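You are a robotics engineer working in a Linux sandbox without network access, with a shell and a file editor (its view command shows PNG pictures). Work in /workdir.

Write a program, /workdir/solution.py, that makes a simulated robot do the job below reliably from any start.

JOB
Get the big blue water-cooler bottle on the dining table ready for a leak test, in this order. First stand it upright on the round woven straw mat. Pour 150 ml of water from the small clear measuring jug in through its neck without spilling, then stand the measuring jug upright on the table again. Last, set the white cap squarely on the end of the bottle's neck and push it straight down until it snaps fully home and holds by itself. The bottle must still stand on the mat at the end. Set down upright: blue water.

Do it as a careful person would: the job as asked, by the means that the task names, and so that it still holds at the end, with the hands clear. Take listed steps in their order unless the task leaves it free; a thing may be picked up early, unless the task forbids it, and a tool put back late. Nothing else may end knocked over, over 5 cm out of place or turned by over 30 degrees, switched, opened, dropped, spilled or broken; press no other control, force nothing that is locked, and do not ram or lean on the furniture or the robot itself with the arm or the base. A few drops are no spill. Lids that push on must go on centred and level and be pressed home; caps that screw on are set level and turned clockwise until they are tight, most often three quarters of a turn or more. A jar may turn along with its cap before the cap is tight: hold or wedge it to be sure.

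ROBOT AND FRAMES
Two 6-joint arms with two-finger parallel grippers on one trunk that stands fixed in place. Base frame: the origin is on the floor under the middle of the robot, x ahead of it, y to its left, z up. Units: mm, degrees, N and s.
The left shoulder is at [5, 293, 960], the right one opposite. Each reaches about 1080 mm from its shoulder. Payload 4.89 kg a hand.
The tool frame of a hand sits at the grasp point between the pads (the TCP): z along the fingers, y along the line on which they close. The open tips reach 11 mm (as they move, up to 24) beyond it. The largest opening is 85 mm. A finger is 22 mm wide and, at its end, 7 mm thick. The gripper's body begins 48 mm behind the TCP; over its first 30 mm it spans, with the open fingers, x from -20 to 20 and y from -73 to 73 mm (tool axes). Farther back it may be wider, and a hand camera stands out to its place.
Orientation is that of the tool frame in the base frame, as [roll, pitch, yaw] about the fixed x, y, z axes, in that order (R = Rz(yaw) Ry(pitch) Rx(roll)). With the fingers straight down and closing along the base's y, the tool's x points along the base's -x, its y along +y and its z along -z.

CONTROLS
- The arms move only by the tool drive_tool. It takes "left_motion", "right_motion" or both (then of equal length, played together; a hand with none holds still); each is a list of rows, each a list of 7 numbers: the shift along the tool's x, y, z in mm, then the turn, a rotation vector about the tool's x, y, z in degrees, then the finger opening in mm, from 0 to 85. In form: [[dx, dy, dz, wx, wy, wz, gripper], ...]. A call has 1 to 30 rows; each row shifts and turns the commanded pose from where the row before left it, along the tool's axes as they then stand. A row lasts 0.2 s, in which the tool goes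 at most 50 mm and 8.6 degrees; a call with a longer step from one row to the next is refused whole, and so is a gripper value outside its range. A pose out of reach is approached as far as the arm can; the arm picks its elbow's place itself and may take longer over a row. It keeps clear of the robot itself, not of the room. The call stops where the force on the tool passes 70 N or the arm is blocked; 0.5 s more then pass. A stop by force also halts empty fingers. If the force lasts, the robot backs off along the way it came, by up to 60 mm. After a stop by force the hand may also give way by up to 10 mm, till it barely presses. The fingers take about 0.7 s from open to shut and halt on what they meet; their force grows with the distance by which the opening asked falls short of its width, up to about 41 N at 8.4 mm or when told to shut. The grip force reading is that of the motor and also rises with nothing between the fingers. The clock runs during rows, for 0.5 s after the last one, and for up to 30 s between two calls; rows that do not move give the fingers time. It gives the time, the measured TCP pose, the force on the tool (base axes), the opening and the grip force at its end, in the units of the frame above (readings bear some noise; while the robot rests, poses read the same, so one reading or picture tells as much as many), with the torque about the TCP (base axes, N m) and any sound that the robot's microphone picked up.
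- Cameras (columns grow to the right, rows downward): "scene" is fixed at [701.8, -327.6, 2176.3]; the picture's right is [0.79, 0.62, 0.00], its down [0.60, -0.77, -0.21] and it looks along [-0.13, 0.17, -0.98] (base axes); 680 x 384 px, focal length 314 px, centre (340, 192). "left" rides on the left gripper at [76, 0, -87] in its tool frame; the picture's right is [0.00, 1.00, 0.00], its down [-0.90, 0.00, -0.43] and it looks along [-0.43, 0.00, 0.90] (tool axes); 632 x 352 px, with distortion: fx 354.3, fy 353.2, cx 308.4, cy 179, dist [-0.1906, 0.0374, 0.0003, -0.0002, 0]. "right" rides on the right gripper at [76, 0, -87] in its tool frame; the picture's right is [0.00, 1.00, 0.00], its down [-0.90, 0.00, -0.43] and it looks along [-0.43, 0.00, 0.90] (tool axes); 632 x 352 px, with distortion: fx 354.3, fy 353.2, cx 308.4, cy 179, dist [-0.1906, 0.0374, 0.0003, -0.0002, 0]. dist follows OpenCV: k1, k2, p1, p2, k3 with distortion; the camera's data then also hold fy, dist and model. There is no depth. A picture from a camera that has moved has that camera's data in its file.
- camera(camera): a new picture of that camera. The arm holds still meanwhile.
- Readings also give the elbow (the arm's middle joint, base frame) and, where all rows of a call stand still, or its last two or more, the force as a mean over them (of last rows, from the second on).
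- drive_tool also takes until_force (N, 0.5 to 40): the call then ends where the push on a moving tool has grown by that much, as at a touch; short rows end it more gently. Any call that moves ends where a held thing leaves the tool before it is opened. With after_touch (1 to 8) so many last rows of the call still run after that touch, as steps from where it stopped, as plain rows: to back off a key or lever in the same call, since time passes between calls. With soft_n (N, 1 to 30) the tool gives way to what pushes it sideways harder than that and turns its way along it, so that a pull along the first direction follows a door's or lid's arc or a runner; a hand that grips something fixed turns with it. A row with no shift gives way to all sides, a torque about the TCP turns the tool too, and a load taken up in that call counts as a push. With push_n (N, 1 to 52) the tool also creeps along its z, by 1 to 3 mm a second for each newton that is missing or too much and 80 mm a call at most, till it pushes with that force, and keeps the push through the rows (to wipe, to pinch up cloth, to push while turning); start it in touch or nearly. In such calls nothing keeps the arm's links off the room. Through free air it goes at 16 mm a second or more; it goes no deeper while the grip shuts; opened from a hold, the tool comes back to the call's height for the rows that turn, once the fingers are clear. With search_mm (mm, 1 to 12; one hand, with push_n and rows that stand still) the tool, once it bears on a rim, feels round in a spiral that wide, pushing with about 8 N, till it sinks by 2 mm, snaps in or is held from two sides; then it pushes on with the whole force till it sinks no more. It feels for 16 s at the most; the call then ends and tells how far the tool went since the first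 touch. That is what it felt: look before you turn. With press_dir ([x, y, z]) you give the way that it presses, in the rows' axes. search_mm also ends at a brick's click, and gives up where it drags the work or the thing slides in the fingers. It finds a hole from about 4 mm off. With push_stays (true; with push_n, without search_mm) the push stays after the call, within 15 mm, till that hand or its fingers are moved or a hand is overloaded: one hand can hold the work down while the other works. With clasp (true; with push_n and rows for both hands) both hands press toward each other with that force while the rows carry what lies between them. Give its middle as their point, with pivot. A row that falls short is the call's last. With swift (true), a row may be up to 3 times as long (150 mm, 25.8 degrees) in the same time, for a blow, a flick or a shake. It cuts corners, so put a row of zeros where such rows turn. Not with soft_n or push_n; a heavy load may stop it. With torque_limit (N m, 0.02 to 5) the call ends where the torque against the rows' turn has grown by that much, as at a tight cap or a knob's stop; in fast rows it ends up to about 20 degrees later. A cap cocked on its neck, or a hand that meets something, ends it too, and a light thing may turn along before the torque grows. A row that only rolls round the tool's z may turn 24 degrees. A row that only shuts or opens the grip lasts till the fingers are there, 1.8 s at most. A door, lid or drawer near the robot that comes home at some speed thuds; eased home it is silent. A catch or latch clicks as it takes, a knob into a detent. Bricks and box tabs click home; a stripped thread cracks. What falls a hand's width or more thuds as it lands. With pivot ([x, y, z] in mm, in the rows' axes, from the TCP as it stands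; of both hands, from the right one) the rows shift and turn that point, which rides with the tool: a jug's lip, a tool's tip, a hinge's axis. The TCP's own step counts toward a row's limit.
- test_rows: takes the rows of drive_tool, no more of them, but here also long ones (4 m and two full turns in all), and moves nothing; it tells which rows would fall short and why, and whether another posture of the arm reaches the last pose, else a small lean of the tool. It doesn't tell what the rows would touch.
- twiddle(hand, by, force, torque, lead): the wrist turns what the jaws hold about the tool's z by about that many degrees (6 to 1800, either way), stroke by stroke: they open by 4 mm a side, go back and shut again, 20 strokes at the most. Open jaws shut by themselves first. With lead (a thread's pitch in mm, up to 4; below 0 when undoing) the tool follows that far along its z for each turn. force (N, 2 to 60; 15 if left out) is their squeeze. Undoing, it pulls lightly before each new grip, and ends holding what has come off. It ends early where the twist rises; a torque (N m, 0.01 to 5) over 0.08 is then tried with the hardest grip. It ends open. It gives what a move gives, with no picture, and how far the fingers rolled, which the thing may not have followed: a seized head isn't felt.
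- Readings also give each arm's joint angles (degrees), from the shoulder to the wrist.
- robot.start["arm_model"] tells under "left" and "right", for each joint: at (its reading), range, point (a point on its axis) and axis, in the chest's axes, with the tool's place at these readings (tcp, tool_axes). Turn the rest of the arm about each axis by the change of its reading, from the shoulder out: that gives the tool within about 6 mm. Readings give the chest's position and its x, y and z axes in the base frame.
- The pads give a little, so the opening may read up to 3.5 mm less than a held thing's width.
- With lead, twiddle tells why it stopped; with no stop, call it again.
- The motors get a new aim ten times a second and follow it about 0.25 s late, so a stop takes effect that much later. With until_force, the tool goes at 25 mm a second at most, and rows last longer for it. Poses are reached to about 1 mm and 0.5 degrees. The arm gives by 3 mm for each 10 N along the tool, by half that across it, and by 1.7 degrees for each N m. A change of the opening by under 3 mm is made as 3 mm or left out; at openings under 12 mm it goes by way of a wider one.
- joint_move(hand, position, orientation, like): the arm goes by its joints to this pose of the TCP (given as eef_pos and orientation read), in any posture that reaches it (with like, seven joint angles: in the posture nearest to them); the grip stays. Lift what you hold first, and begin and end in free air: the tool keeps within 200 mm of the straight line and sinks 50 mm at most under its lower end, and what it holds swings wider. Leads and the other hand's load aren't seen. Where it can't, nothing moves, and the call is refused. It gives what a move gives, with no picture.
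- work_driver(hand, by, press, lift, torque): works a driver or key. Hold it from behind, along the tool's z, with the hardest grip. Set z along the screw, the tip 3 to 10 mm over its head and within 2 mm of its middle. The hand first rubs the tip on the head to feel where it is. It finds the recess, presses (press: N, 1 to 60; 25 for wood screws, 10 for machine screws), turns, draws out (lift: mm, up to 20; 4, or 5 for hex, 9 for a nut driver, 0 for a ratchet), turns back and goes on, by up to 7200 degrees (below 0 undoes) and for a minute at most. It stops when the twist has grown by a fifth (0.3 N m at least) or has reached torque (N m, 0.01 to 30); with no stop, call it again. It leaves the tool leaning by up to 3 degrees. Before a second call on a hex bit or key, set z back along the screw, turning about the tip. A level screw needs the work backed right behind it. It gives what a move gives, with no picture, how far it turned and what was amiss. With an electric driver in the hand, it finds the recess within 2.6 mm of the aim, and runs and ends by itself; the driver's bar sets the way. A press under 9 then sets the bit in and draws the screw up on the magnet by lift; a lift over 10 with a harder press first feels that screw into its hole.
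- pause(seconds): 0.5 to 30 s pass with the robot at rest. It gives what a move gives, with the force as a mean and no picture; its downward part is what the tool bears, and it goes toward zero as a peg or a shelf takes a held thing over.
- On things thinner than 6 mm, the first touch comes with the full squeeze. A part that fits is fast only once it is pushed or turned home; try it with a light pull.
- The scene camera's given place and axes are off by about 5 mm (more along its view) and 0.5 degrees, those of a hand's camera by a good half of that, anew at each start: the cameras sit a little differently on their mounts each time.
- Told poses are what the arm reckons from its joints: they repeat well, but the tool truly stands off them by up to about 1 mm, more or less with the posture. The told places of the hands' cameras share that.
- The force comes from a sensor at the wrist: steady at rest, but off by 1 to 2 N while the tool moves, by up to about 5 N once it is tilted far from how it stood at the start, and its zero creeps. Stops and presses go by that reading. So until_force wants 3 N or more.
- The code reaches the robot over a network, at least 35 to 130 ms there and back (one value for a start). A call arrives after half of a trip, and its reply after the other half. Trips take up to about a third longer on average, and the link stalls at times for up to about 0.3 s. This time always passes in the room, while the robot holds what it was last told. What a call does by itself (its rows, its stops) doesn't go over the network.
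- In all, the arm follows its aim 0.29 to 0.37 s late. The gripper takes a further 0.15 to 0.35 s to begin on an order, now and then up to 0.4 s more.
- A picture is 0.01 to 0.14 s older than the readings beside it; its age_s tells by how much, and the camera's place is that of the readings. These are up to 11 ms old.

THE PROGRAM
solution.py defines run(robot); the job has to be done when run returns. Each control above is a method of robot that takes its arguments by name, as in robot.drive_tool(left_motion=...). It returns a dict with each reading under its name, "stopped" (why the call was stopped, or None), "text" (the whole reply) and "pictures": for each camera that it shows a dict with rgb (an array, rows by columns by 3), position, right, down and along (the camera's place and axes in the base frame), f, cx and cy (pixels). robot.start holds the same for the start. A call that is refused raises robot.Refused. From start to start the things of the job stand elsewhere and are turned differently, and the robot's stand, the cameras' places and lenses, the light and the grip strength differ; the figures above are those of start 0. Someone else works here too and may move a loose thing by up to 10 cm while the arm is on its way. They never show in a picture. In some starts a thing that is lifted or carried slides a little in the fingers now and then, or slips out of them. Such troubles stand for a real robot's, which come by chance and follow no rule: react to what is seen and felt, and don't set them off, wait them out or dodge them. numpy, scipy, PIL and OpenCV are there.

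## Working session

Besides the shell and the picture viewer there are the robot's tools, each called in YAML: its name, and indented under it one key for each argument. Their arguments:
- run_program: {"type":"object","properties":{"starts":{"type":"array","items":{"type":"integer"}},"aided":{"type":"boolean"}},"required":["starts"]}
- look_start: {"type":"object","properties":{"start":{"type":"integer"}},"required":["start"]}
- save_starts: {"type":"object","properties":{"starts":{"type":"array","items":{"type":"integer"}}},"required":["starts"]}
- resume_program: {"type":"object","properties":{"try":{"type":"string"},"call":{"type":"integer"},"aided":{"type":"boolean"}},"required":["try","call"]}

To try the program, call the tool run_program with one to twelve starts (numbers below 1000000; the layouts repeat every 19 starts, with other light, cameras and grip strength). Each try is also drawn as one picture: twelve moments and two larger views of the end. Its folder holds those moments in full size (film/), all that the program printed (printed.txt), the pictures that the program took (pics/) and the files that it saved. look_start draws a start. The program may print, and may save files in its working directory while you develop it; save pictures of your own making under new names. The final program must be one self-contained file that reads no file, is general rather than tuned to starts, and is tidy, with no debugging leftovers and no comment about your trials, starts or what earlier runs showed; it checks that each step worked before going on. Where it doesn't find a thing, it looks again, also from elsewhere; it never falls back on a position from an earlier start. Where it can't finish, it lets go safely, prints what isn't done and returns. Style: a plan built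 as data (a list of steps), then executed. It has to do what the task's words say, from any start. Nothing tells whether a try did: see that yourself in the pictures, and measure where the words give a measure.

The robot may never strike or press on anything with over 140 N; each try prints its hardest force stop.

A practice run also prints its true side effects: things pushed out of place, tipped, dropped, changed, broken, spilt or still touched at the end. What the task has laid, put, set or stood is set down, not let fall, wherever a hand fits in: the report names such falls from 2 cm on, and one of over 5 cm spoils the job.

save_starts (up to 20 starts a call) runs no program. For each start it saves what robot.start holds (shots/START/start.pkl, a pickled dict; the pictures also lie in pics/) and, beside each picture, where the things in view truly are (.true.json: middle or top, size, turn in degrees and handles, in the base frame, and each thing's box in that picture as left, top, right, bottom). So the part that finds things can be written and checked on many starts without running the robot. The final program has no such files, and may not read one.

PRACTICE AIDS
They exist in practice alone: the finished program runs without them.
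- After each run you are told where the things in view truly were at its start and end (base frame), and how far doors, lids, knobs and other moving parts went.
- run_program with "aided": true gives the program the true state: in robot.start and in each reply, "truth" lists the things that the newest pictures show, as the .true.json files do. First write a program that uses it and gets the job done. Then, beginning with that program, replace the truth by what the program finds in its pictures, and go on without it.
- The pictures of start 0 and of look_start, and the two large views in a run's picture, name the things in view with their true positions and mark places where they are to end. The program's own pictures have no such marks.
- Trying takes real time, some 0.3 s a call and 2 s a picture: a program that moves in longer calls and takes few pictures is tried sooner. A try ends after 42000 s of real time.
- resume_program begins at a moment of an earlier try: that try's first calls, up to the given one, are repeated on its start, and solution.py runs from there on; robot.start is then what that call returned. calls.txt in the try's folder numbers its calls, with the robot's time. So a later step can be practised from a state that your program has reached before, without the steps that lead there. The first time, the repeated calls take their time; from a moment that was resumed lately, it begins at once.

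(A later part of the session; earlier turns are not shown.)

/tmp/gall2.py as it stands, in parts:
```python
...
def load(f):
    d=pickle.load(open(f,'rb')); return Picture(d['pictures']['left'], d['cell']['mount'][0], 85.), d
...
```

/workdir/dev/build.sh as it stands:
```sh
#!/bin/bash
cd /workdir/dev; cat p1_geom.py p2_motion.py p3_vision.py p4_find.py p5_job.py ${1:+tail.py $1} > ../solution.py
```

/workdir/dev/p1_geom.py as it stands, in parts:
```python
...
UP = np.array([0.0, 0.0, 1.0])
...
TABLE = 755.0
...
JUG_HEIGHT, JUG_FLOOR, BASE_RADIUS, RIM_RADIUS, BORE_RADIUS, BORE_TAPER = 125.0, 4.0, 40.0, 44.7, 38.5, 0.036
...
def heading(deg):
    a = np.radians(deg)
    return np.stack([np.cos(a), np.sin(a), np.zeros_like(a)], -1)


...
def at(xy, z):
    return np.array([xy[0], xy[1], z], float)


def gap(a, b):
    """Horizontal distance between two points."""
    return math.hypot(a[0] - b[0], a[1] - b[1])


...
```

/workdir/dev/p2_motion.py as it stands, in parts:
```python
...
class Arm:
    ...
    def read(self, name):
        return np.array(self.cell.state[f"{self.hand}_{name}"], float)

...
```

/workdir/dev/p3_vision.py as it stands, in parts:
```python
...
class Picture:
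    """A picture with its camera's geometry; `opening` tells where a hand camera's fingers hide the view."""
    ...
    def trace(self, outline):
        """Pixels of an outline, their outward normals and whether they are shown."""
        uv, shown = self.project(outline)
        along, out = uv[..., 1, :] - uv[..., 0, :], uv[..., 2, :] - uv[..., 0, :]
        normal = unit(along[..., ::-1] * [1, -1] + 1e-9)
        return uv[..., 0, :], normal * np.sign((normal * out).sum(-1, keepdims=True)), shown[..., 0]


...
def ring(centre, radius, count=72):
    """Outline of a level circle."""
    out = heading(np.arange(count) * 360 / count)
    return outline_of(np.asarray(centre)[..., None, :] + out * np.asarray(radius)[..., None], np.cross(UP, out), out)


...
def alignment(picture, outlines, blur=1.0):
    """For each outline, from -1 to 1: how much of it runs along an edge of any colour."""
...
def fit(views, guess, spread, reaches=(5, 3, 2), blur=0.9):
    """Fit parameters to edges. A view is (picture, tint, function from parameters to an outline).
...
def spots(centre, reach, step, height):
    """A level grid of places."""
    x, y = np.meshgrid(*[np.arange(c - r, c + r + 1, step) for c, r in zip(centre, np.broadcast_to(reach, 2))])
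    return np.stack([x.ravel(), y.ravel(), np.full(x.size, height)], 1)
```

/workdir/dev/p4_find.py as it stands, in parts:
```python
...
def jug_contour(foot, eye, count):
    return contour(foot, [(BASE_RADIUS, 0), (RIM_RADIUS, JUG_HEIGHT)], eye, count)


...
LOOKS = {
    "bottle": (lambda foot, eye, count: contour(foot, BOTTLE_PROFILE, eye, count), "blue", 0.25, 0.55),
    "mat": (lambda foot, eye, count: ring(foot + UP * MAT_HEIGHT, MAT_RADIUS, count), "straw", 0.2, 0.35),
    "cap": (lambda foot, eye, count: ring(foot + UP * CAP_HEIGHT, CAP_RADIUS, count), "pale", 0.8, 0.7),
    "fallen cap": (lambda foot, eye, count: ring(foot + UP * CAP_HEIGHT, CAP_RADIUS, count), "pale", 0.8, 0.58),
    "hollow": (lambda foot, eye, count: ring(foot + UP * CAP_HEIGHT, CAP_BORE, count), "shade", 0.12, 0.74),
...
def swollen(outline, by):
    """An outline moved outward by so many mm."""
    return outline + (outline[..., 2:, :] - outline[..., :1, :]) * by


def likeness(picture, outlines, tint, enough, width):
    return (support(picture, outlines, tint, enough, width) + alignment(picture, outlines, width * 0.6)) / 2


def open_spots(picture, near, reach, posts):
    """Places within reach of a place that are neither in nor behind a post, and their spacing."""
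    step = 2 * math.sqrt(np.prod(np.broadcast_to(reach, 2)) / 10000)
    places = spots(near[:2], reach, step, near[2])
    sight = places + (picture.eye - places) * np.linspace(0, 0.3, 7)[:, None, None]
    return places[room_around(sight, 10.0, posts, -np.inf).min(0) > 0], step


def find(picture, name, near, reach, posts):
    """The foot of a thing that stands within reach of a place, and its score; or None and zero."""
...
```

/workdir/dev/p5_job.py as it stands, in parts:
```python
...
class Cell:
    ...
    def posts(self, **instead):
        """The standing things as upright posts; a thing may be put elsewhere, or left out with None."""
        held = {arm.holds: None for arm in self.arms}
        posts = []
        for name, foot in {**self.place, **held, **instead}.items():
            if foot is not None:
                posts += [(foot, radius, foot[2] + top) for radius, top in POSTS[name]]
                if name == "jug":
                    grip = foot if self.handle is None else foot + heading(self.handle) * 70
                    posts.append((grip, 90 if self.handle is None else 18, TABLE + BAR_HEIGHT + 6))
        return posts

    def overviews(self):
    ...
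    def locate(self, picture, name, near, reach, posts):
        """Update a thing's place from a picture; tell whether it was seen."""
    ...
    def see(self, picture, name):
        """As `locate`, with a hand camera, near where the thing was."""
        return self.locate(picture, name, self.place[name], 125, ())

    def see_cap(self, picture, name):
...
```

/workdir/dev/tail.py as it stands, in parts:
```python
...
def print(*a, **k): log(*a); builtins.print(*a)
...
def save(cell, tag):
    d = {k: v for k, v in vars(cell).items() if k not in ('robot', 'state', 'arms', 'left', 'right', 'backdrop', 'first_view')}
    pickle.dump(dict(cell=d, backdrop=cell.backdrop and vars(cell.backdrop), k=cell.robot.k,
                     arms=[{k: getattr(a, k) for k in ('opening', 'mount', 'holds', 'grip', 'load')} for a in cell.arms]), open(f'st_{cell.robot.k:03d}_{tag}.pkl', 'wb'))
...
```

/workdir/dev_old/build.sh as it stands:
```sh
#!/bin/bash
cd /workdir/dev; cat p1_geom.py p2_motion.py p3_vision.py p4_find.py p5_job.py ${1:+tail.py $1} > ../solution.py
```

run_program:
  starts: [1040,1041,1042,1043,1044,1045,1046,1047,1052,1055,138,1011]
  aided: true

```text
start 1040: the program crashed; ended at 232 s after 92 calls; force stops 0; side effects: none; picture: runs/068_start1040/film.png
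truly, at the start (base frame, mm): five-gallon water jug middle [581.0, -278.0, 994.0], turned 119.0 degrees; woven place mat middle [553.0, 145.0, 757.0], turned 112.0 degrees; measuring jug middle [788.0, 480.0, 818.0], turned 166.0 degrees; dining table top [650.0, 50.0, 755.0], turned 90.0 degrees
truly, at the end (base frame, mm): five-gallon water jug middle [550.0, 149.0, 998.0], turned 119.0 degrees; woven place mat middle [553.0, 145.0, 757.0], turned 112.0 degrees; measuring jug middle [789.0, 472.0, 818.0], turned 165.0 degrees; dining table top [650.0, 50.0, 755.0], turned 90.0 degrees; water jug cap middle [550.0, 149.0, 1224.0], turned 58.0 degrees
About 153 ml have been poured.
The bottle stands on the mat, filled and capped.
experiment only

start 1041: the program crashed; ended at 210 s after 83 calls; force stops 0; side effects: none; picture: runs/068_start1041/film.png
truly, at the start (base frame, mm): five-gallon water jug middle [611.0, -397.0, 994.0], turned 31.0 degrees; woven place mat middle [581.0, 94.0, 757.0], turned 147.0 degrees; measuring jug middle [763.0, 458.0, 818.0], turned 5.0 degrees; dining table top [650.0, 0.0, 755.0], turned 90.0 degrees
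truly, at the end (base frame, mm): five-gallon water jug middle [586.0, 98.0, 998.0], turned 30.0 degrees; woven place mat middle [581.0, 94.0, 757.0], turned 147.0 degrees; measuring jug middle [764.0, 457.0, 818.0], turned 9.0 degrees; dining table top [650.0, 0.0, 755.0], turned 90.0 degrees; water jug cap middle [586.0, 98.0, 1224.0], turned 90.0 degrees
About 154 ml have been poured.
The bottle stands on the mat, filled and capped.
experiment only

start 1042: the program crashed; ended at 295 s after 118 calls; force stops 0; side effects: none; picture: runs/068_start1042/film.png
truly, at the start (base frame, mm): five-gallon water jug middle [658.0, -212.0, 994.0], turned 131.0 degrees; woven place mat middle [589.0, 256.0, 757.0], turned -115.0 degrees; measuring jug middle [853.0, 454.0, 818.0], turned 39.0 degrees; dining table top [700.0, 50.0, 755.0], turned 90.0 degrees
truly, at the end (base frame, mm): five-gallon water jug middle [585.0, 249.0, 998.0], turned 133.0 degrees; woven place mat middle [589.0, 256.0, 757.0], turned -115.0 degrees; measuring jug middle [845.0, 467.0, 818.0], turned 110.0 degrees; dining table top [700.0, 50.0, 755.0], turned 90.0 degrees; water jug cap middle [585.0, 249.0, 1224.0], turned 56.0 degrees
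Could not take the jug: the left arm was stopped: stopped in row 10 (left hand): the held thing left the tool; the commanded pose is now the measured one.
Could not take the jug: the left arm was stopped: stopped in row 9 (left hand): the held thing left the tool; the commanded pose is now the measured one.
About 143 ml have been poured.
The bottle stands on the mat, filled and capped.
experiment only

start 1043: the program crashed; ended at 233 s after 95 calls; force stops 0; side effects: none; picture: runs/068_start1043/film.png
truly, at the start (base frame, mm): five-gallon water jug middle [598.0, -221.0, 994.0], turned -41.0 degrees; woven place mat middle [544.0, 194.0, 757.0], turned 154.0 degrees; measuring jug middle [593.0, 479.0, 818.0], turned -14.0 degrees; dining table top [650.0, 50.0, 755.0], turned 90.0 degrees
truly, at the end (base frame, mm): five-gallon water jug middle [541.0, 189.0, 998.0], turned -41.0 degrees; woven place mat middle [544.0, 194.0, 757.0], turned 154.0 degrees; measuring jug middle [593.0, 474.0, 818.0], turned -10.0 degrees; dining table top [650.0, 50.0, 755.0], turned 90.0 degrees; water jug cap middle [541.0, 189.0, 1224.0], turned 102.0 degrees
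About 150 ml have been poured.
The bottle stands on the mat, filled and capped.
experiment only

start 1044: the program crashed; ended at 228 s after 93 calls; force stops 0; side effects: none; picture: runs/068_start1044/film.png
truly, at the start (base frame, mm): five-gallon water jug middle [640.0, -108.0, 994.0], turned 9.0 degrees; woven place mat middle [596.0, 287.0, 757.0], turned 13.0 degrees; measuring jug middle [568.0, 529.0, 818.0], turned -34.0 degrees; dining table top [700.0, 50.0, 755.0], turned 90.0 degrees
truly, at the end (base frame, mm): five-gallon water jug middle [593.0, 288.0, 998.0], turned 9.0 degrees; woven place mat middle [596.0, 287.0, 757.0], turned 13.0 degrees; measuring jug middle [567.0, 530.0, 818.0], turned -35.0 degrees; dining table top [700.0, 50.0, 755.0], turned 90.0 degrees; water jug cap middle [593.0, 288.0, 1224.0], turned 77.0 degrees
About 151 ml have been poured.
The bottle stands on the mat, filled and capped.
experiment only

start 1045: the program crashed; ended at 210 s after 85 calls; force stops 0; side effects: none; picture: runs/068_start1045/film.png
truly, at the start (base frame, mm): five-gallon water jug middle [666.0, -368.0, 994.0], turned -11.0 degrees; woven place mat middle [595.0, 107.0, 757.0], turned -166.0 degrees; measuring jug middle [739.0, 501.0, 818.0], turned 59.0 degrees; dining table top [650.0, 50.0, 755.0], turned 90.0 degrees
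truly, at the end (base frame, mm): five-gallon water jug middle [596.0, 104.0, 998.0], turned -11.0 degrees; woven place mat middle [595.0, 107.0, 757.0], turned -166.0 degrees; measuring jug middle [744.0, 502.0, 818.0], turned 62.0 degrees; dining table top [650.0, 50.0, 755.0], turned 90.0 degrees; water jug cap middle [596.0, 104.0, 1224.0], turned 91.0 degrees
About 150 ml have been poured.
The bottle stands on the mat, filled and capped.
experiment only

start 1046: the program crashed; ended at 231 s after 94 calls; force stops 0; side effects: none; picture: runs/068_start1046/film.png
truly, at the start (base frame, mm): five-gallon water jug middle [624.0, -378.0, 994.0], turned -91.0 degrees; woven place mat middle [543.0, 124.0, 757.0], turned 121.0 degrees; measuring jug middle [713.0, 481.0, 818.0], turned 114.0 degrees; dining table top [650.0, 0.0, 755.0], turned 90.0 degrees
truly, at the end (base frame, mm): five-gallon water jug middle [543.0, 123.0, 998.0], turned -92.0 degrees; woven place mat middle [543.0, 124.0, 757.0], turned 121.0 degrees; measuring jug middle [718.0, 483.0, 818.0], turned 114.0 degrees; dining table top [650.0, 0.0, 755.0], turned 90.0 degrees; water jug cap middle [543.0, 123.0, 1224.0], turned 89.0 degrees
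About 149 ml have been poured.
The bottle stands on the mat, filled and capped.
experiment only

start 1047: the program crashed; ended at 184 s after 79 calls; force stops 0; side effects: none; picture: runs/068_start1047/film.png
truly, at the start (base frame, mm): five-gallon water jug middle [555.0, -233.0, 994.0], turned 92.0 degrees; woven place mat middle [541.0, 72.0, 757.0], turned -36.0 degrees; measuring jug middle [522.0, 363.0, 818.0], turned 49.0 degrees; dining table top [650.0, 100.0, 755.0], turned 90.0 degrees
truly, at the end (base frame, mm): five-gallon water jug middle [540.0, 68.0, 998.0], turned 92.0 degrees; woven place mat middle [541.0, 72.0, 757.0], turned -36.0 degrees; measuring jug middle [524.0, 361.0, 818.0], turned 50.0 degrees; water jug cap middle [540.0, 68.0, 1224.0], turned 76.0 degrees
About 151 ml have been poured.
The bottle stands on the mat, filled and capped.
experiment only

start 1052: the program crashed; ended at 207 s after 82 calls; force stops 0; side effects: none; picture: runs/068_start1052/film.png
truly, at the start (base frame, mm): five-gallon water jug middle [736.0, -382.0, 994.0], turned -92.0 degrees; woven place mat middle [552.0, 26.0, 757.0], turned 155.0 degrees; measuring jug middle [499.0, 394.0, 818.0], turned -127.0 degrees; dining table top [650.0, 50.0, 755.0], turned 90.0 degrees
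truly, at the end (base frame, mm): five-gallon water jug middle [556.0, 32.0, 998.0], turned -92.0 degrees; woven place mat middle [552.0, 26.0, 757.0], turned 155.0 degrees; measuring jug middle [499.0, 392.0, 818.0], turned -131.0 degrees; dining table top [650.0, 50.0, 755.0], turned 90.0 degrees; water jug cap middle [556.0, 32.0, 1224.0], turned 76.0 degrees
About 151 ml have been poured.
The bottle stands on the mat, filled and capped.
experiment only

start 1055: the program crashed; ended at 201 s after 84 calls; force stops 0; side effects: none; picture: runs/068_start1055/film.png
truly, at the start (base frame, mm): five-gallon water jug middle [668.0, -297.0, 994.0], turned 64.0 degrees; woven place mat middle [541.0, 53.0, 757.0], turned -106.0 degrees; measuring jug middle [812.0, 549.0, 818.0], turned -22.0 degrees; dining table top [650.0, 50.0, 755.0], turned 90.0 degrees
truly, at the end (base frame, mm): five-gallon water jug middle [552.0, 62.0, 998.0], turned 60.0 degrees; woven place mat middle [541.0, 53.0, 757.0], turned -106.0 degrees; measuring jug middle [810.0, 544.0, 818.0], turned -17.0 degrees; water jug cap middle [552.0, 62.0, 1224.0], turned 75.0 degrees
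About 151 ml have been poured.
The bottle stands on the mat, filled and capped.
experiment only

start 138: the program crashed; ended at 284 s after 115 calls; force stops 0; side effects: none; picture: runs/068_start138/film.png
truly, at the start (base frame, mm): five-gallon water jug middle [657.0, -197.0, 994.0], turned -18.0 degrees; woven place mat middle [559.0, 181.0, 757.0], turned -142.0 degrees; measuring jug middle [735.0, 410.0, 818.0], turned -5.0 degrees; dining table top [650.0, 50.0, 755.0], turned 90.0 degrees
truly, at the end (base frame, mm): five-gallon water jug middle [552.0, 176.0, 998.0], turned -16.0 degrees; woven place mat middle [559.0, 181.0, 757.0], turned -142.0 degrees; measuring jug middle [735.0, 410.0, 818.0], turned -5.0 degrees; dining table top [650.0, 50.0, 755.0], turned 90.0 degrees; water jug cap middle [820.0, 500.0, 771.0], turned -33.0 degrees; white napkin middle [1048.0, 350.0, 756.0], its own corners [[1191.0, 181.0, 757.0], [1216.0, 483.0, 756.0], [913.0, 513.0, 758.0], [893.0, 214.0, 755.0]], 100% lying open
Could not take the jug: the jug is not where its handle was seen.
Could not take the jug: the jug is not where its handle was seen.
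Could not take the jug: the jug is not where its handle was seen.
Could not take the jug: the jug is not where its handle was seen.
Could not take the jug: the jug was not seen clearly.
Not done: take the jug; bring the jug to the neck; pour 150 ml into the bottle; stand the jug on the table; check the amount poured; take the cap; bring the cap to the neck; set the cap on the neck; press the cap home; check the capped bottle.
experiment only

start 1011: the program crashed; ended at 222 s after 92 calls; force stops 0; side effects: none; picture: runs/068_start1011/film.png
truly, at the start (base frame, mm): five-gallon water jug middle [544.0, -150.0, 994.0], turned 172.0 degrees; woven place mat middle [575.0, 194.0, 757.0], turned -23.0 degrees; measuring jug middle [487.0, 460.0, 818.0], turned -137.0 degrees; dining table top [650.0, 50.0, 755.0], turned 90.0 degrees
truly, at the end (base frame, mm): five-gallon water jug middle [577.0, 200.0, 998.0], turned 171.0 degrees; woven place mat middle [575.0, 194.0, 757.0], turned -23.0 degrees; measuring jug middle [493.0, 456.0, 818.0], turned -141.0 degrees; dining table top [650.0, 50.0, 755.0], turned 90.0 degrees; water jug cap middle [577.0, 200.0, 1224.0], turned 58.0 degrees
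About 150 ml have been poured.
The bottle stands on the mat, filled and capped.
experiment only
```

```bash
cd /workdir; grep -h "slide" runs/068_*/log.txt | awk '{printf "%s/%s ", $2, $4}'; echo; cut -c1-200 runs/068_start138/log.txt; cat > /tmp/j138.py <<'E'
import sys, glob, pickle, numpy as np, os
src=''.join(open('/workdir/dev/'+f).read() for f in ('p1_geom.py','p2_motion.py','p3_vision.py','p4_find.py','p5_job.py'))
exec(src); np.set_printoptions(precision=1,suppress=True,linewidth=200)
from PIL import Image
ims=[]
for f in sorted(glob.glob('/workdir/runs/068_start138/v*_left_take_jug.pkl')):
    d=pickle.load(open(f,'rb')); c=d['cell']; p=Picture(d['pictures']['left'], c['mount'][0], d['state']['left_width'])
    foot,sc=find(p,'jug',c['place']['jug'],125,())
    print(f[-22:],c['tool'][0][:3,3],c['place']['jug'],foot,round(sc,2))
    im=np.ascontiguousarray(p.rgb.astype(np.uint8))
    for ft,col in ((c['place']['jug'],(0,255,0)),(foot,(255,0,255))):
        if ft is not None:
            for u in p.trace(jug_contour(ft,p.eye,48))[0]: cv2.circle(im,(int(u[0]),int(u[1])),2,col,-1)
    ims.append(im)
ims=ims[:6]; ims+=[ims[0]*0]*(-len(ims)%2)
Image.fromarray(np.vstack([np.hstack(ims[i:i+2]) for i in range(0,len(ims),2)])).save('/tmp/j138.png')
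E
python3 /tmp/j138.py; sed -n '/^# For each thing: its outline/,/^def bore/p' dev/p4_find.py | head -90
```

```text
-2.0/1 -2.0/1 -1.0/1 -2.0/2 -3.0/0 -3.0/0 -1.0/0 -1.0/1 -4.0/0 -4.0/0 -3.0/0 -1.0/0 2.0/0 -0.0/0 -5.0/1 -5.0/1 -1.0/0 -1.0/1 -2.0/0 -2.0/0 -4.0/0 -4.0/0 
find_things call 1 t 0.0 wall 2 {'bottle': [-12.1, -12.7], 'mat': [-10.0, -17.7], 'jug': [-8.7, -20.7]}
true_camera call 8 t 20.9 wall 45 {'bottle': [-12.1, -12.7], 'mat': [-10.0, -17.7], 'cap': [-0.5, -1.1], 'jug': [-8.7, -20.7]}
    mount [-0.7 -0.5  1.   0.1 -0.2 -3.1]
       70.2 ["stopped in row 14 (left hand): the force on the tool changed by as much as was asked; the commanded pose now lies on the row's line, as far along as the tool got"]
make_room call 27 t 73.7 wall 167 {'bottle': [-12.1, -12.7], 'mat': [0.4, -1.9], 'cap': [-30.5, 298.9], 'jug': [-0.6, -1.0]}
       113.7 ["stopped in row 11 (right hand): the force on the tool changed by as much as was asked; the commanded pose now lies on the row's line, as far along as the tool got"]
       114.9 ["stopped in row 3 (right hand): the force on the tool changed by as much as was asked; the commanded pose now lies on the row's line, as far along as the tool got"]
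place_bottle call 42 t 118.8 wall 249 {'bottle': [9.5, 4.1], 'mat': [0.2, -2.5], 'jug': [-0.6, -1.0]}
gauge_neck call 47 t 132.7 wall 272 {'bottle': [-1.0, -0.8], 'mat': [0.2, -2.5], 'jug': [-0.6, -1.0]}
watch_neck call 49 t 138.5 wall 282 {'bottle': [-1.0, -0.8], 'mat': [0.2, -2.5], 'jug': [-0.6, -1.0]}
gauge_water call 53 t 149.5 wall 300 {'bottle': [-1.0, -0.8], 'mat': [0.2, -2.5], 'cap': [-0.5, -1.1], 'jug': [-0.9, -0.6]}
    volume 204.2 top view 207.5
Could not take the jug: the jug is not where its handle was seen.
gauge_water call 67 t 181.6 wall 356 {'bottle': [-1.0, -0.8], 'mat': [0.2, -2.5], 'cap': [-0.5, -1.1], 'jug': [-1.0, -0.8]}
    volume 204.0 top view 209.5
Could not take the jug: the jug is not where its handle was seen.
gauge_water call 81 t 213.9 wall 415 {'bottle': [-1.0, -0.8], 'mat': [0.2, -2.5], 'cap': [-0.5, -1.1], 'jug': [-0.9, -1.0]}
    volume 203.5 top view 209.2
Could not take the jug: the jug is not where its handle was seen.
gauge_water call 93 t 240.8 wall 465 {'bottle': [-1.0, -0.8], 'mat': [0.2, -2.5], 'cap': [-0.5, -1.1], 'jug': [-0.8, -0.9]}
    volume 203.5 top view 207.0
Could not take the jug: the jug is not where its handle was seen.
gauge_water call 103 t 263.4 wall 506 {'bottle': [-1.0, -0.8], 'mat': [0.2, -2.5], 'cap': [-0.5, -1.1], 'jug': [-0.7, -0.6]}
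    volume 204.7 top view 207.4
Could not take the jug: the jug was not seen clearly.
Not done: take the jug; bring the jug to the neck; pour 150 ml into the bottle; stand the jug on the table; check the amount poured; take the cap; bring the cap to the neck; set the cap on the neck; p
/v19_left_take_jug.pkl [743.9 441.1 932. ] [713.2 411.3 755. ] [824.8 500.3 755. ] 0.54
/v20_left_take_jug.pkl [848.6 464.8 931.3] [824.8 500.3 755. ] [824.2 506.8 755. ] 0.58
/v26_left_take_jug.pkl [743.4 441.5 932. ] [713.1 411.1 755. ] [820.3 498.3 755. ] 0.54
/v27_left_take_jug.pkl [850.5 528.2 932.1] [820.3 498.3 755. ] [822.6 486.6 755. ] 0.53
/v33_left_take_jug.pkl [744.5 440.7 932.1] [713.2 410.8 755. ] [826.2 502.4 755. ] 0.54
/v34_left_take_jug.pkl [828.6 460.2 931.5] [826.2 502.4 755. ] [832.6 508.1 755. ] 0.51
/v39_left_take_jug.pkl [743.  440.7 932.5] [713.3 411.  755. ] [824.7 500.4 755. ] 0.54
/v40_left_take_jug.pkl [836.4 542.  932.1] [824.7 500.4 755. ] [827.3 489.6 755. ] 0.57
/v44_left_take_jug.pkl [744.7 441.5 932.1] [713.3 411.2 755. ] [825.2 500.6 755. ] 0.53
/v45_left_take_jug.pkl [805.5 462.1 932.3] [825.2 500.6 755. ] [713.1 411.2 755. ] 0.55
/v46_left_take_jug.pkl [744.3 441.  931.7] [713.1 411.2 755. ] [823.6 499.9 755. ] 0.54
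/v47_left_take_jug.pkl [805.3 461.3 931.5] [823.6 499.9 755. ] [713.3 411.  755. ] 0.55
/v48_left_take_jug.pkl [743.3 439.9 932.7] [713.3 411.  755. ] [825.3 500.9 755. ] 0.53
/v49_left_take_jug.pkl [806.8 463.4 931.9] [825.3 500.9 755. ] [713.1 410.8 755. ] 0.54
# For each thing: its outline from (foot, eye, number of points), its tint, a clear step of that tint,
# and the least score that counts as seen.
LOOKS = {
    "bottle": (lambda foot, eye, count: contour(foot, BOTTLE_PROFILE, eye, count), "blue", 0.25, 0.55),
    "mat": (lambda foot, eye, count: ring(foot + UP * MAT_HEIGHT, MAT_RADIUS, count), "straw", 0.2, 0.35),
    "cap": (lambda foot, eye, count: ring(foot + UP * CAP_HEIGHT, CAP_RADIUS, count), "pale", 0.8, 0.7),
    "fallen cap": (lambda foot, eye, count: ring(foot + UP * CAP_HEIGHT, CAP_RADIUS, count), "pale", 0.8, 0.58),
    "hollow": (lambda foot, eye, count: ring(foot + UP * CAP_HEIGHT, CAP_BORE, count), "shade", 0.12, 0.74),
    "jug": (jug_contour, "blue", 0.3, 0.45),
}


def swollen(outline, by):
    """An outline moved outward by so many mm."""
    return outline + (outline[..., 2:, :] - outline[..., :1, :]) * by


def likeness(picture, outlines, tint, enough, width):
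    return (support(picture, outlines, tint, enough, width) + alignment(picture, outlines, width * 0.6)) / 2


def open_spots(picture, near, reach, posts):
    """Places within reach of a place that are neither in nor behind a post, and their spacing."""
    step = 2 * math.sqrt(np.prod(np.broadcast_to(reach, 2)) / 10000)
    places = spots(near[:2], reach, step, near[2])
    sight = places + (picture.eye - places) * np.linspace(0, 0.3, 7)[:, None, None]
    return places[room_around(sight, 10.0, posts, -np.inf).min(0) > 0], step


def find(picture, name, near, reach, posts):
    """The foot of a thing that stands within reach of a place, and its score; or None and zero."""
    shape, tint, enough, least = LOOKS[name]
    places, step = open_spots(picture, near, reach, posts)
    scale = picture.focal[0] / np.linalg.norm(picture.eye - shape(near, picture.eye, 8)[:, 0], axis=1).min()
    width = max(2.0, 0.7 * step * scale)
    score = likeness(picture, shape(places, picture.eye, 32), tint, enough, width)
    if score.max() < least:
        return None, 0.0
    view = picture, None if name == "mat" else tint, lambda p: swollen(shape(at(p, near[2]), picture.eye, 96), p[2])
    found, share = fit([view], [*places[score.argmax(), :2], 0], np.array([30, 30, 1]), (width + 2, 3, 2))
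    return (at(found, near[2]), score.max()) if share > 0.4 else (None, 0.0)


def cap_frame(foot, axis, ahead):
    """The frame of a cap that rests on this spot: at its open end, z toward the closed one, x toward `ahead`."""
    middle = foot + UP * (CAP_HEIGHT / 2 if abs(axis[2]) > 0.5 else CAP_RADIUS)
    y = unit(np.cross(axis, ahead))
    return pose(middle - axis * CAP_HEIGHT / 2, np.column_stack([np.cross(y, axis), y, axis]))


def lying_outline(foot, yaw, eye, count):
    """Outline of the cap on its side, with its axis along this heading: an arc of each end, and two flanks."""
    middle, axis = (foot + UP * CAP_RADIUS)[..., None, :], heading(yaw)[..., None, :]
    beyond = ((eye - middle) * axis).sum(-1, keepdims=True)
    toward = eye - middle - beyond * axis
    limit = np.arccos(CAP_RADIUS / np.linalg.norm(toward, axis=-1, keepdims=True))
    share, half, parts = np.linspace(-0.85, 0.85, count // 4)[:, None], axis * CAP_HEIGHT / 2, []
    for end in (-1, 1):
        arc = np.where(beyond * end > CAP_HEIGHT / 2, np.pi + share * (np.pi - limit), share * limit)
        rim, flank = (unit(toward) * np.cos(a) + np.cross(axis, unit(toward)) * np.sin(a) for a in (arc, end * limit))
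        parts += [outline_of(middle + rim * CAP_RADIUS + half * end, np.cross(axis, rim), rim + axis * end),
                  outline_of(middle + flank * CAP_RADIUS + half * share, axis, flank)]
    return np.concatenate(parts, -3)


def find_lying_cap(picture, near, reach, posts):
    """As `find` for the cap on its side, with the direction of its axis."""
    _, tint, enough, least = LOOKS["cap"]
    places, _ = open_spots(picture, near, reach, posts)
    scale = picture.focal[0] / np.linalg.norm(picture.eye - near)
    blobs = support(picture, ring(places + UP * CAP_RADIUS, CAP_RADIUS - 5, 16), tint, enough, 12 * scale)
    places, yaws = places[np.argsort(blobs)[-300:]], np.arange(0.0, 180.0, 10.0)
    outlines = lying_outline(places[:, None], yaws, picture.eye, 32)
    score = likeness(picture, outlines, tint, enough, 2.0) * picture.trace(outlines)[2].mean(-1)
    i, k = np.unravel_index(score.argmax(), score.shape)
    found, share = fit([(picture, tint, lambda p: lying_outline(at(p, TABLE), p[2], picture.eye, 96))],
                       [*places[i, :2], yaws[k]], 30, (4, 3, 2))
    return at(found, TABLE), score.max() * (score.max() > least and share > 0.4), heading(found[2])


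def end_in_view(picture, foot, axis, radius):
    """A ring on the end of the resting cap that faces the camera, and the direction in which that end faces."""
    facing = axis * np.sign(axis @ (picture.eye - foot))
    return apply(cap_frame(foot, -facing, np.ones(3)), ring(np.zeros(3), radius)), facing


def closed_end(picture, foot, axis):
    """The cap's axis toward its closed end: the end in view, unless that has a dark mouth or sharp shadows in it."""
    mouth, facing = end_in_view(picture, foot, axis, CAP_BORE)
    face, _ = end_in_view(picture, foot, axis, np.arange(2.0, CAP_BORE - 5)[:, None])
```

View /tmp/j138.png

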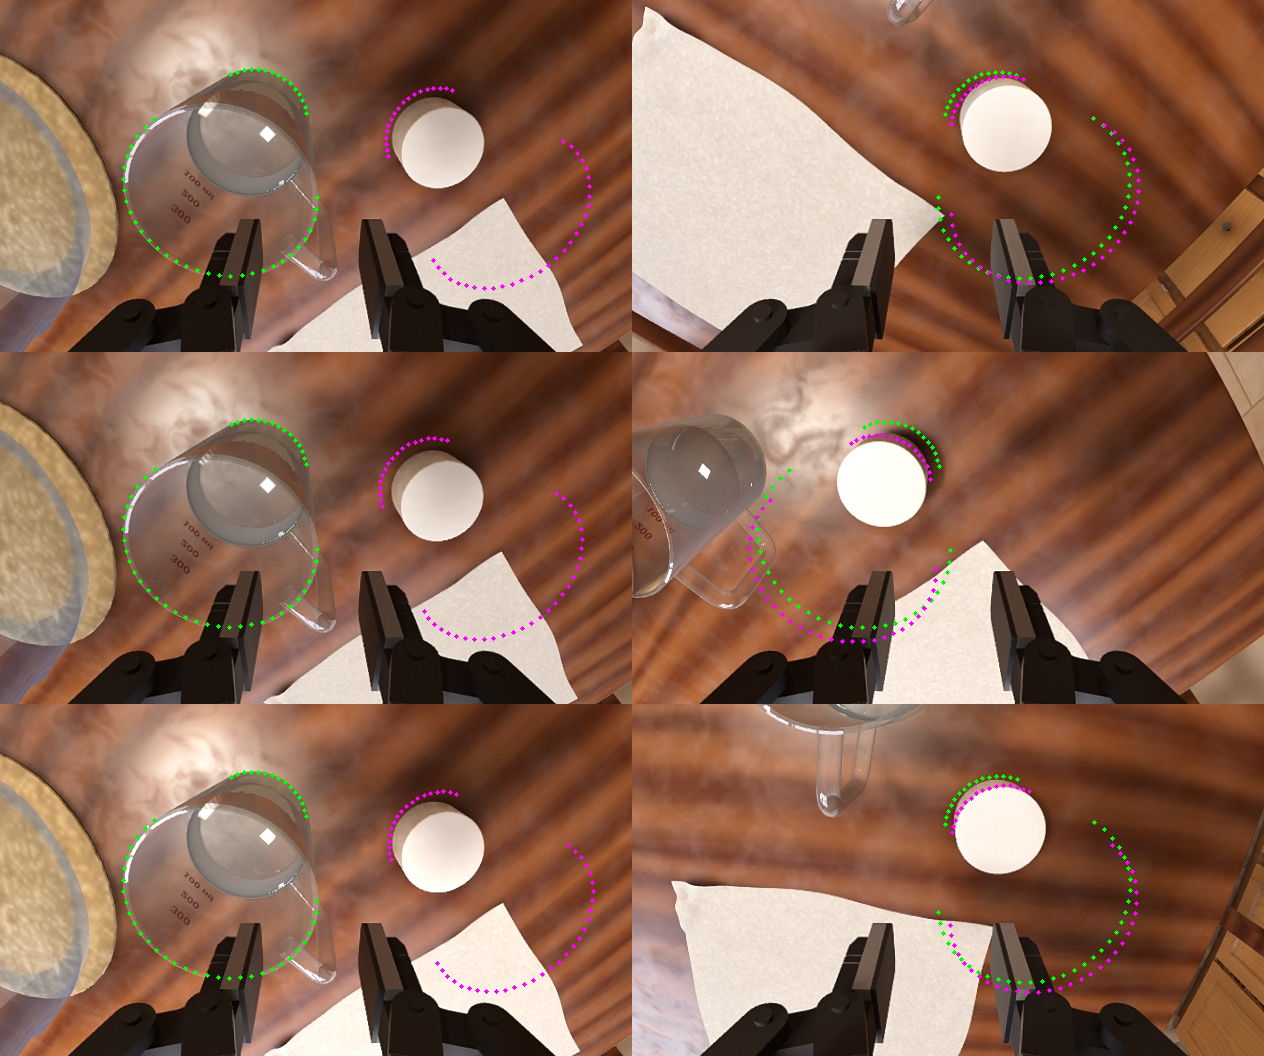

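```bash
cd /workdir; cat > /tmp/jall.py <<'E'
import sys, glob, pickle, numpy as np, os
src=''.join(open('/workdir/dev/'+f).read() for f in ('p1_geom.py','p2_motion.py','p3_vision.py','p4_find.py','p5_job.py'))
exec(src); np.set_printoptions(precision=2,suppress=True,linewidth=200)
def cands(picture,name,near,reach,k=4):
    shape, tint, enough, least = LOOKS[name]
    places, step = open_spots(picture, near, reach, ())
    scale = picture.focal[0] / np.linalg.norm(picture.eye - shape(near, picture.eye, 8)[:, 0], axis=1).min()
    width = max(2.0, 0.7 * step * scale)
    score = likeness(picture, shape(places, picture.eye, 32), tint, enough, width); out=[]
    for _ in range(k):
        b=score.argmax()
        view = picture, tint, lambda p: swollen(shape(at(p, near[2]), picture.eye, 96), p[2])
        found, share = fit([view], [*places[b, :2], 0], np.array([30, 30, 1]), (width + 2, 3, 2))
        foot=at(found,near[2]); o=swollen(shape(foot,picture.eye,96),found[2])
        out.append((foot,score[b],share,likeness(picture,o,tint,enough,2.0),alignment(picture,ring(foot+UP*JUG_HEIGHT,RIM_RADIUS,96),1.2),found[2]))
        score[np.linalg.norm(places-places[b],axis=1)<30]=-1
    return out
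def one(f):
    d=pickle.load(open(f,'rb')); c=d['cell']
    t=[x for x in d['truth'] or [] if 'measuring' in x['name']]
    if d['state'].get('left_width',85)<20 or not t or t[0]['tilt']>3 or 'jug' not in c['place']: return None
    true=np.array(t[0]['centre'],float)-21*heading(t[0]['yaw'])
    p=Picture(d['pictures']['left'], c['mount'][0], d['state']['left_width'])
    if gap(true,c['place']['jug'])>120 or gap(true,p.eye)>200: return None
    return f[14:],[(gap(x[0],true),*x[1:]) for x in cands(p,'jug',c['place']['jug'],125)]
if __name__=='__main__':
    from multiprocessing import Pool
    fs=sorted(glob.glob('/workdir/runs/0[2-6]*/v*_left_take_jug.pkl'))
    with Pool(4) as P: R=[r for r in P.map(one,fs) if r]
    pickle.dump(R,open('/tmp/jall.pkl','wb'))
    T=np.array([x for _,c in R for x in c if x[0]<6]); F=np.array([x for _,c in R for x in c if x[0]>12 and x[1]>0.3])
    print(len(R),len(T),len(F))
    for k,n in enumerate(('gap','coarse','share','fine','rim','swell')): print(n,'true',np.percentile(T[:,k],[0,2,10,50,100]),'false',np.percentile(F[:,k],[0,50,90,98,100]))
    for f,c in R:
        if c[0][0]>6: print(f,[np.array(x).round(2).tolist() for x in c[:2]])
E
OMP_NUM_THREADS=1 python3 /tmp/jall.py
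```

```text
137 137 153
gap true [0.14 0.21 0.77 1.95 4.89] false [ 30.35  43.73 155.87 198.45 230.86]
coarse true [0.44 0.46 0.48 0.76 0.92] false [0.3  0.36 0.52 0.58 0.76]
share true [0.52 0.52 0.55 0.88 1.  ] false [0.26 0.47 0.6  0.75 0.81]
fine true [0.5  0.51 0.57 0.8  0.97] false [0.08 0.29 0.47 0.6  0.83]
rim true [0.54 0.57 0.68 0.74 0.83] false [-0.08  0.02  0.16  0.23  0.38]
swell true [-0.54  0.16  0.44  0.68  1.77] false [-9.35 -0.02  3.03 30.14 68.18]
028_start138/v19_left_take_jug.pkl [[139.72, 0.57, 0.58, 0.54, -0.05, -4.11], [1.49, 0.48, 0.55, 0.58, 0.71, 0.62]]
028_start138/v25_left_take_jug.pkl [[138.72, 0.57, 0.45, 0.56, -0.06, -5.1], [1.24, 0.47, 0.55, 0.58, 0.72, 0.61]]
056_start138/v19_left_take_jug.pkl [[150.55, 0.58, 0.71, 0.67, -0.05, -2.26], [1.33, 0.48, 0.52, 0.58, 0.73, 0.51]]
056_start138/v25_left_take_jug.pkl [[138.73, 0.57, 0.62, 0.51, -0.05, -3.96], [1.32, 0.48, 0.54, 0.57, 0.73, 0.48]]
068_start1045/v17_left_take_jug.pkl [[35.91, 0.47, 0.48, 0.37, -0.02, -0.12], [1.57, 0.46, 0.62, 0.57, 0.75, 0.79]]
068_start138/v19_left_take_jug.pkl [[141.77, 0.54, 0.6, 0.53, -0.05, -4.07], [1.27, 0.49, 0.54, 0.58, 0.71, 0.54]]
068_start138/v26_left_take_jug.pkl [[136.96, 0.54, 0.71, 0.66, -0.08, -8.71], [1.4, 0.48, 0.52, 0.57, 0.74, 0.57]]
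068_start138/v33_left_take_jug.pkl [[144.14, 0.54, 0.55, 0.43, -0.02, -2.17], [1.38, 0.48, 0.55, 0.57, 0.7, 0.63]]
068_start138/v39_left_take_jug.pkl [[141.67, 0.54, 0.52, 0.54, -0.03, -4.2], [1.57, 0.48, 0.52, 0.57, 0.73, 0.62]]
068_start138/v44_left_take_jug.pkl [[142.24, 0.53, 0.54, 0.52, -0.05, -3.67], [1.63, 0.48, 0.53, 0.57, 0.7, 0.62]]
068_start138/v46_left_take_jug.pkl [[140.56, 0.54, 0.58, 0.56, -0.07, -5.4], [1.31, 0.48, 0.54, 0.57, 0.7, 0.55]]
068_start138/v48_left_take_jug.pkl [[142.54, 0.53, 0.62, 0.5, -0.03, -3.47], [1.41, 0.47, 0.54, 0.57, 0.72, 0.57]]
```

```bash
cd /workdir/dev; python3 - <<'E'
def edit(p,pairs):
    s=open(p).read()
    for a,b in pairs:
        assert s.count(a)==1,(a,s.count(a)); s=s.replace(a,b)
    open(p,'w').write(s)
edit('p4_find.py',[('''def cap_frame(foot, axis, ahead):
''','''def find_rim(picture, near, reach):
    """The foot of the jug, roughly, by its whole rim as that shows from close above; or None."""
    places = spots(near, reach, 2.0, TABLE)
    score = alignment(picture, ring(places + UP * JUG_HEIGHT, RIM_RADIUS, 48), 2.5)
    return places[score.argmax()] if score.max() > 0.4 else None


def cap_frame(foot, axis, ahead):
''')])
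edit('p5_job.py',[('''        return self.locate(picture, name, self.place[name], 125, ())
''','''        if name == "jug":
            near = find_rim(picture, self.place[name], 125)
            return near is not None and self.locate(picture, name, near, 8, ())
        return self.locate(picture, name, self.place[name], 125, ())
''')])
E
cat > /tmp/jall2.py <<'E'
import sys, glob, pickle, numpy as np, os
src=''.join(open('/workdir/dev/'+f).read() for f in ('p1_geom.py','p2_motion.py','p3_vision.py','p4_find.py','p5_job.py'))
exec(src); np.set_printoptions(precision=2,suppress=True,linewidth=200)
def one(f):
    d=pickle.load(open(f,'rb')); c=d['cell']
    t=[x for x in d['truth'] or [] if 'measuring' in x['name']]
    if d['state'].get('left_width',85)<20 or not t or t[0]['tilt']>3 or 'jug' not in c['place']: return None
    true=at(np.array(t[0]['centre'],float)-21*heading(t[0]['yaw']),TABLE)
    p=Picture(d['pictures']['left'], c['mount'][0], d['state']['left_width'])
    if gap(true,p.eye)>260 or p.axes[2][2]>-0.85 or p.eye[2]>1200: return None
    rng=np.random.default_rng(len(f)+int(true[0])); near=true+heading(rng.uniform(0,360))*rng.uniform(0,100)
    places=spots(near,125,2.0,TABLE); score=alignment(p, ring(places + UP * JUG_HEIGHT, RIM_RADIUS, 48), 2.5)
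    far=np.linalg.norm(places-true,axis=1)>15
    r=find_rim(p,near,125); foot,sc=find(p,'jug',r,8,()) if r is not None else (None,0)
    old,_=find(p,'jug',near,125,())
    return f[14:],d['state']['left_width']<50,p.trace(ring(true+UP*JUG_HEIGHT,RIM_RADIUS))[2].mean(),score[~far].max(),score[far].max(),sc,99 if foot is None else gap(foot,true),99 if old is None else gap(old,true)
if __name__=='__main__':
    from multiprocessing import Pool
    fs=sorted(glob.glob('/workdir/runs/0[2-6]*/v*_left_take_jug.pkl'))+sorted(glob.glob('/workdir/runs/06*/v*_left_gauge_water.pkl'))+sorted(glob.glob('/workdir/runs/06*/v*_left_check_amount.pkl'))+sorted(glob.glob('/workdir/runs/0[5-6]*/v*_left_make_room.pkl'))
    with Pool(4) as P: R=[r for r in P.map(one,fs) if r]
    A=np.array([r[1:] for r in R],float)
    for name,m in (('grasp',A[:,0]==1),('top',A[:,0]==0)):
        print(name,m.sum())
        for k,n in enumerate(('shown','true rim','false rim','find','err','old err'),1): print('  ',n,np.percentile(A[m,k],[0,2,10,50,90,98,100]))
    for r in R:
        if r[6]>5: print(r[0],np.array(r[1:],float))
E
OMP_NUM_THREADS=1 timeout 570 python3 /tmp/jall2.py
```

```text
grasp 148
   shown [0.   0.16 0.64 0.68 0.69 0.71 0.83]
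   true rim [0.   0.3  0.62 0.72 0.79 0.81 0.82]
   false rim [0.21 0.24 0.27 0.34 0.48 0.49 0.5 ]
   find [0.   0.   0.5  0.78 0.88 0.93 0.95]
   err [ 0.14  0.22  0.84  2.    3.15 99.   99.  ]
   old err [  0.14   0.22   0.87   2.26 143.33 152.89 181.13]
top 136
   shown [0.   0.   0.53 1.   1.   1.   1.  ]
   true rim [0.   0.   0.58 0.77 0.8  0.83 0.86]
   false rim [0.02 0.05 0.22 0.34 0.51 0.57 0.63]
   find [0.   0.   0.   0.73 0.78 0.79 0.88]
   err [ 0.37  0.57  0.9   1.98 99.   99.   99.  ]
   old err [  0.37   0.57   0.9    1.98  99.    99.   136.92]
028_start138/v20_left_take_jug.pkl [  1.     0.     0.     0.33   0.    99.   142.44]
028_start138/v26_left_take_jug.pkl [  1.     0.17   0.31   0.31   0.    99.   127.6 ]
056_start138/v20_left_take_jug.pkl [ 1.    0.    0.    0.34  0.   99.   99.  ]
056_start138/v26_left_take_jug.pkl [  1.     0.18   0.34   0.29   0.    99.   127.36]
068_start138/v20_left_take_jug.pkl [  1.     0.     0.     0.33   0.    99.   145.41]
068_start138/v27_left_take_jug.pkl [  1.     0.18   0.32   0.33   0.    99.   131.9 ]
068_start138/v34_left_take_jug.pkl [  1.     0.24   0.37   0.3    0.    99.   152.71]
068_start138/v40_left_take_jug.pkl [  1.     0.24   0.4    0.27   0.    99.   137.35]
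061_start126/v16_left_gauge_water.pkl [ 0.    1.    0.7   0.36  0.   99.   99.  ]
068_start138/v21_left_gauge_water.pkl [ 0.    0.29  0.44  0.43  0.   99.   99.  ]
068_start138/v22_left_gauge_water.pkl [  0.     0.     0.     0.19   0.    99.   136.92]
068_start138/v28_left_gauge_water.pkl [ 0.    0.32  0.53  0.39  0.   99.   99.  ]
068_start138/v29_left_gauge_water.pkl [ 0.    0.21  0.31  0.28  0.   99.   99.  ]
068_start138/v35_left_gauge_water.pkl [ 0.    0.21  0.32  0.43  0.   99.   99.  ]
061_start1000/v21_left_check_amount.pkl [ 0.    1.    0.62  0.33  0.   99.   99.  ]
061_start126/v21_left_check_amount.pkl [ 0.    1.    0.71  0.48  0.   99.   99.  ]
056_start138/v08_left_make_room.pkl [ 0.    0.    0.    0.08  0.   99.   99.  ]
056_start168/v08_left_make_room.pkl [ 0.   0.   0.   0.1  0.  99.  99. ]
061_start1002/v08_left_make_room.pkl [ 0.    0.    0.    0.05  0.   99.   99.  ]
061_start1012/v08_left_make_room.pkl [ 0.    0.    0.    0.05  0.   99.   99.  ]
061_start138/v08_left_make_room.pkl [ 0.    0.    0.    0.08  0.   99.   99.  ]
065_start1031/v08_left_make_room.pkl [ 0.    0.    0.    0.04  0.   99.   99.  ]
068_start1040/v08_left_make_room.pkl [ 0.    0.    0.    0.02  0.   99.   99.  ]
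068_start1042/v08_left_make_room.pkl [ 0.    0.    0.    0.06  0.   99.   99.  ]
068_start138/v08_left_make_room.pkl [ 0.    0.    0.    0.05  0.   99.   99.  ]
```

```bash
cd /workdir/dev; ./build.sh e26.py; python3 -m py_compile ../solution.py && echo ok
```

```text
ok
```

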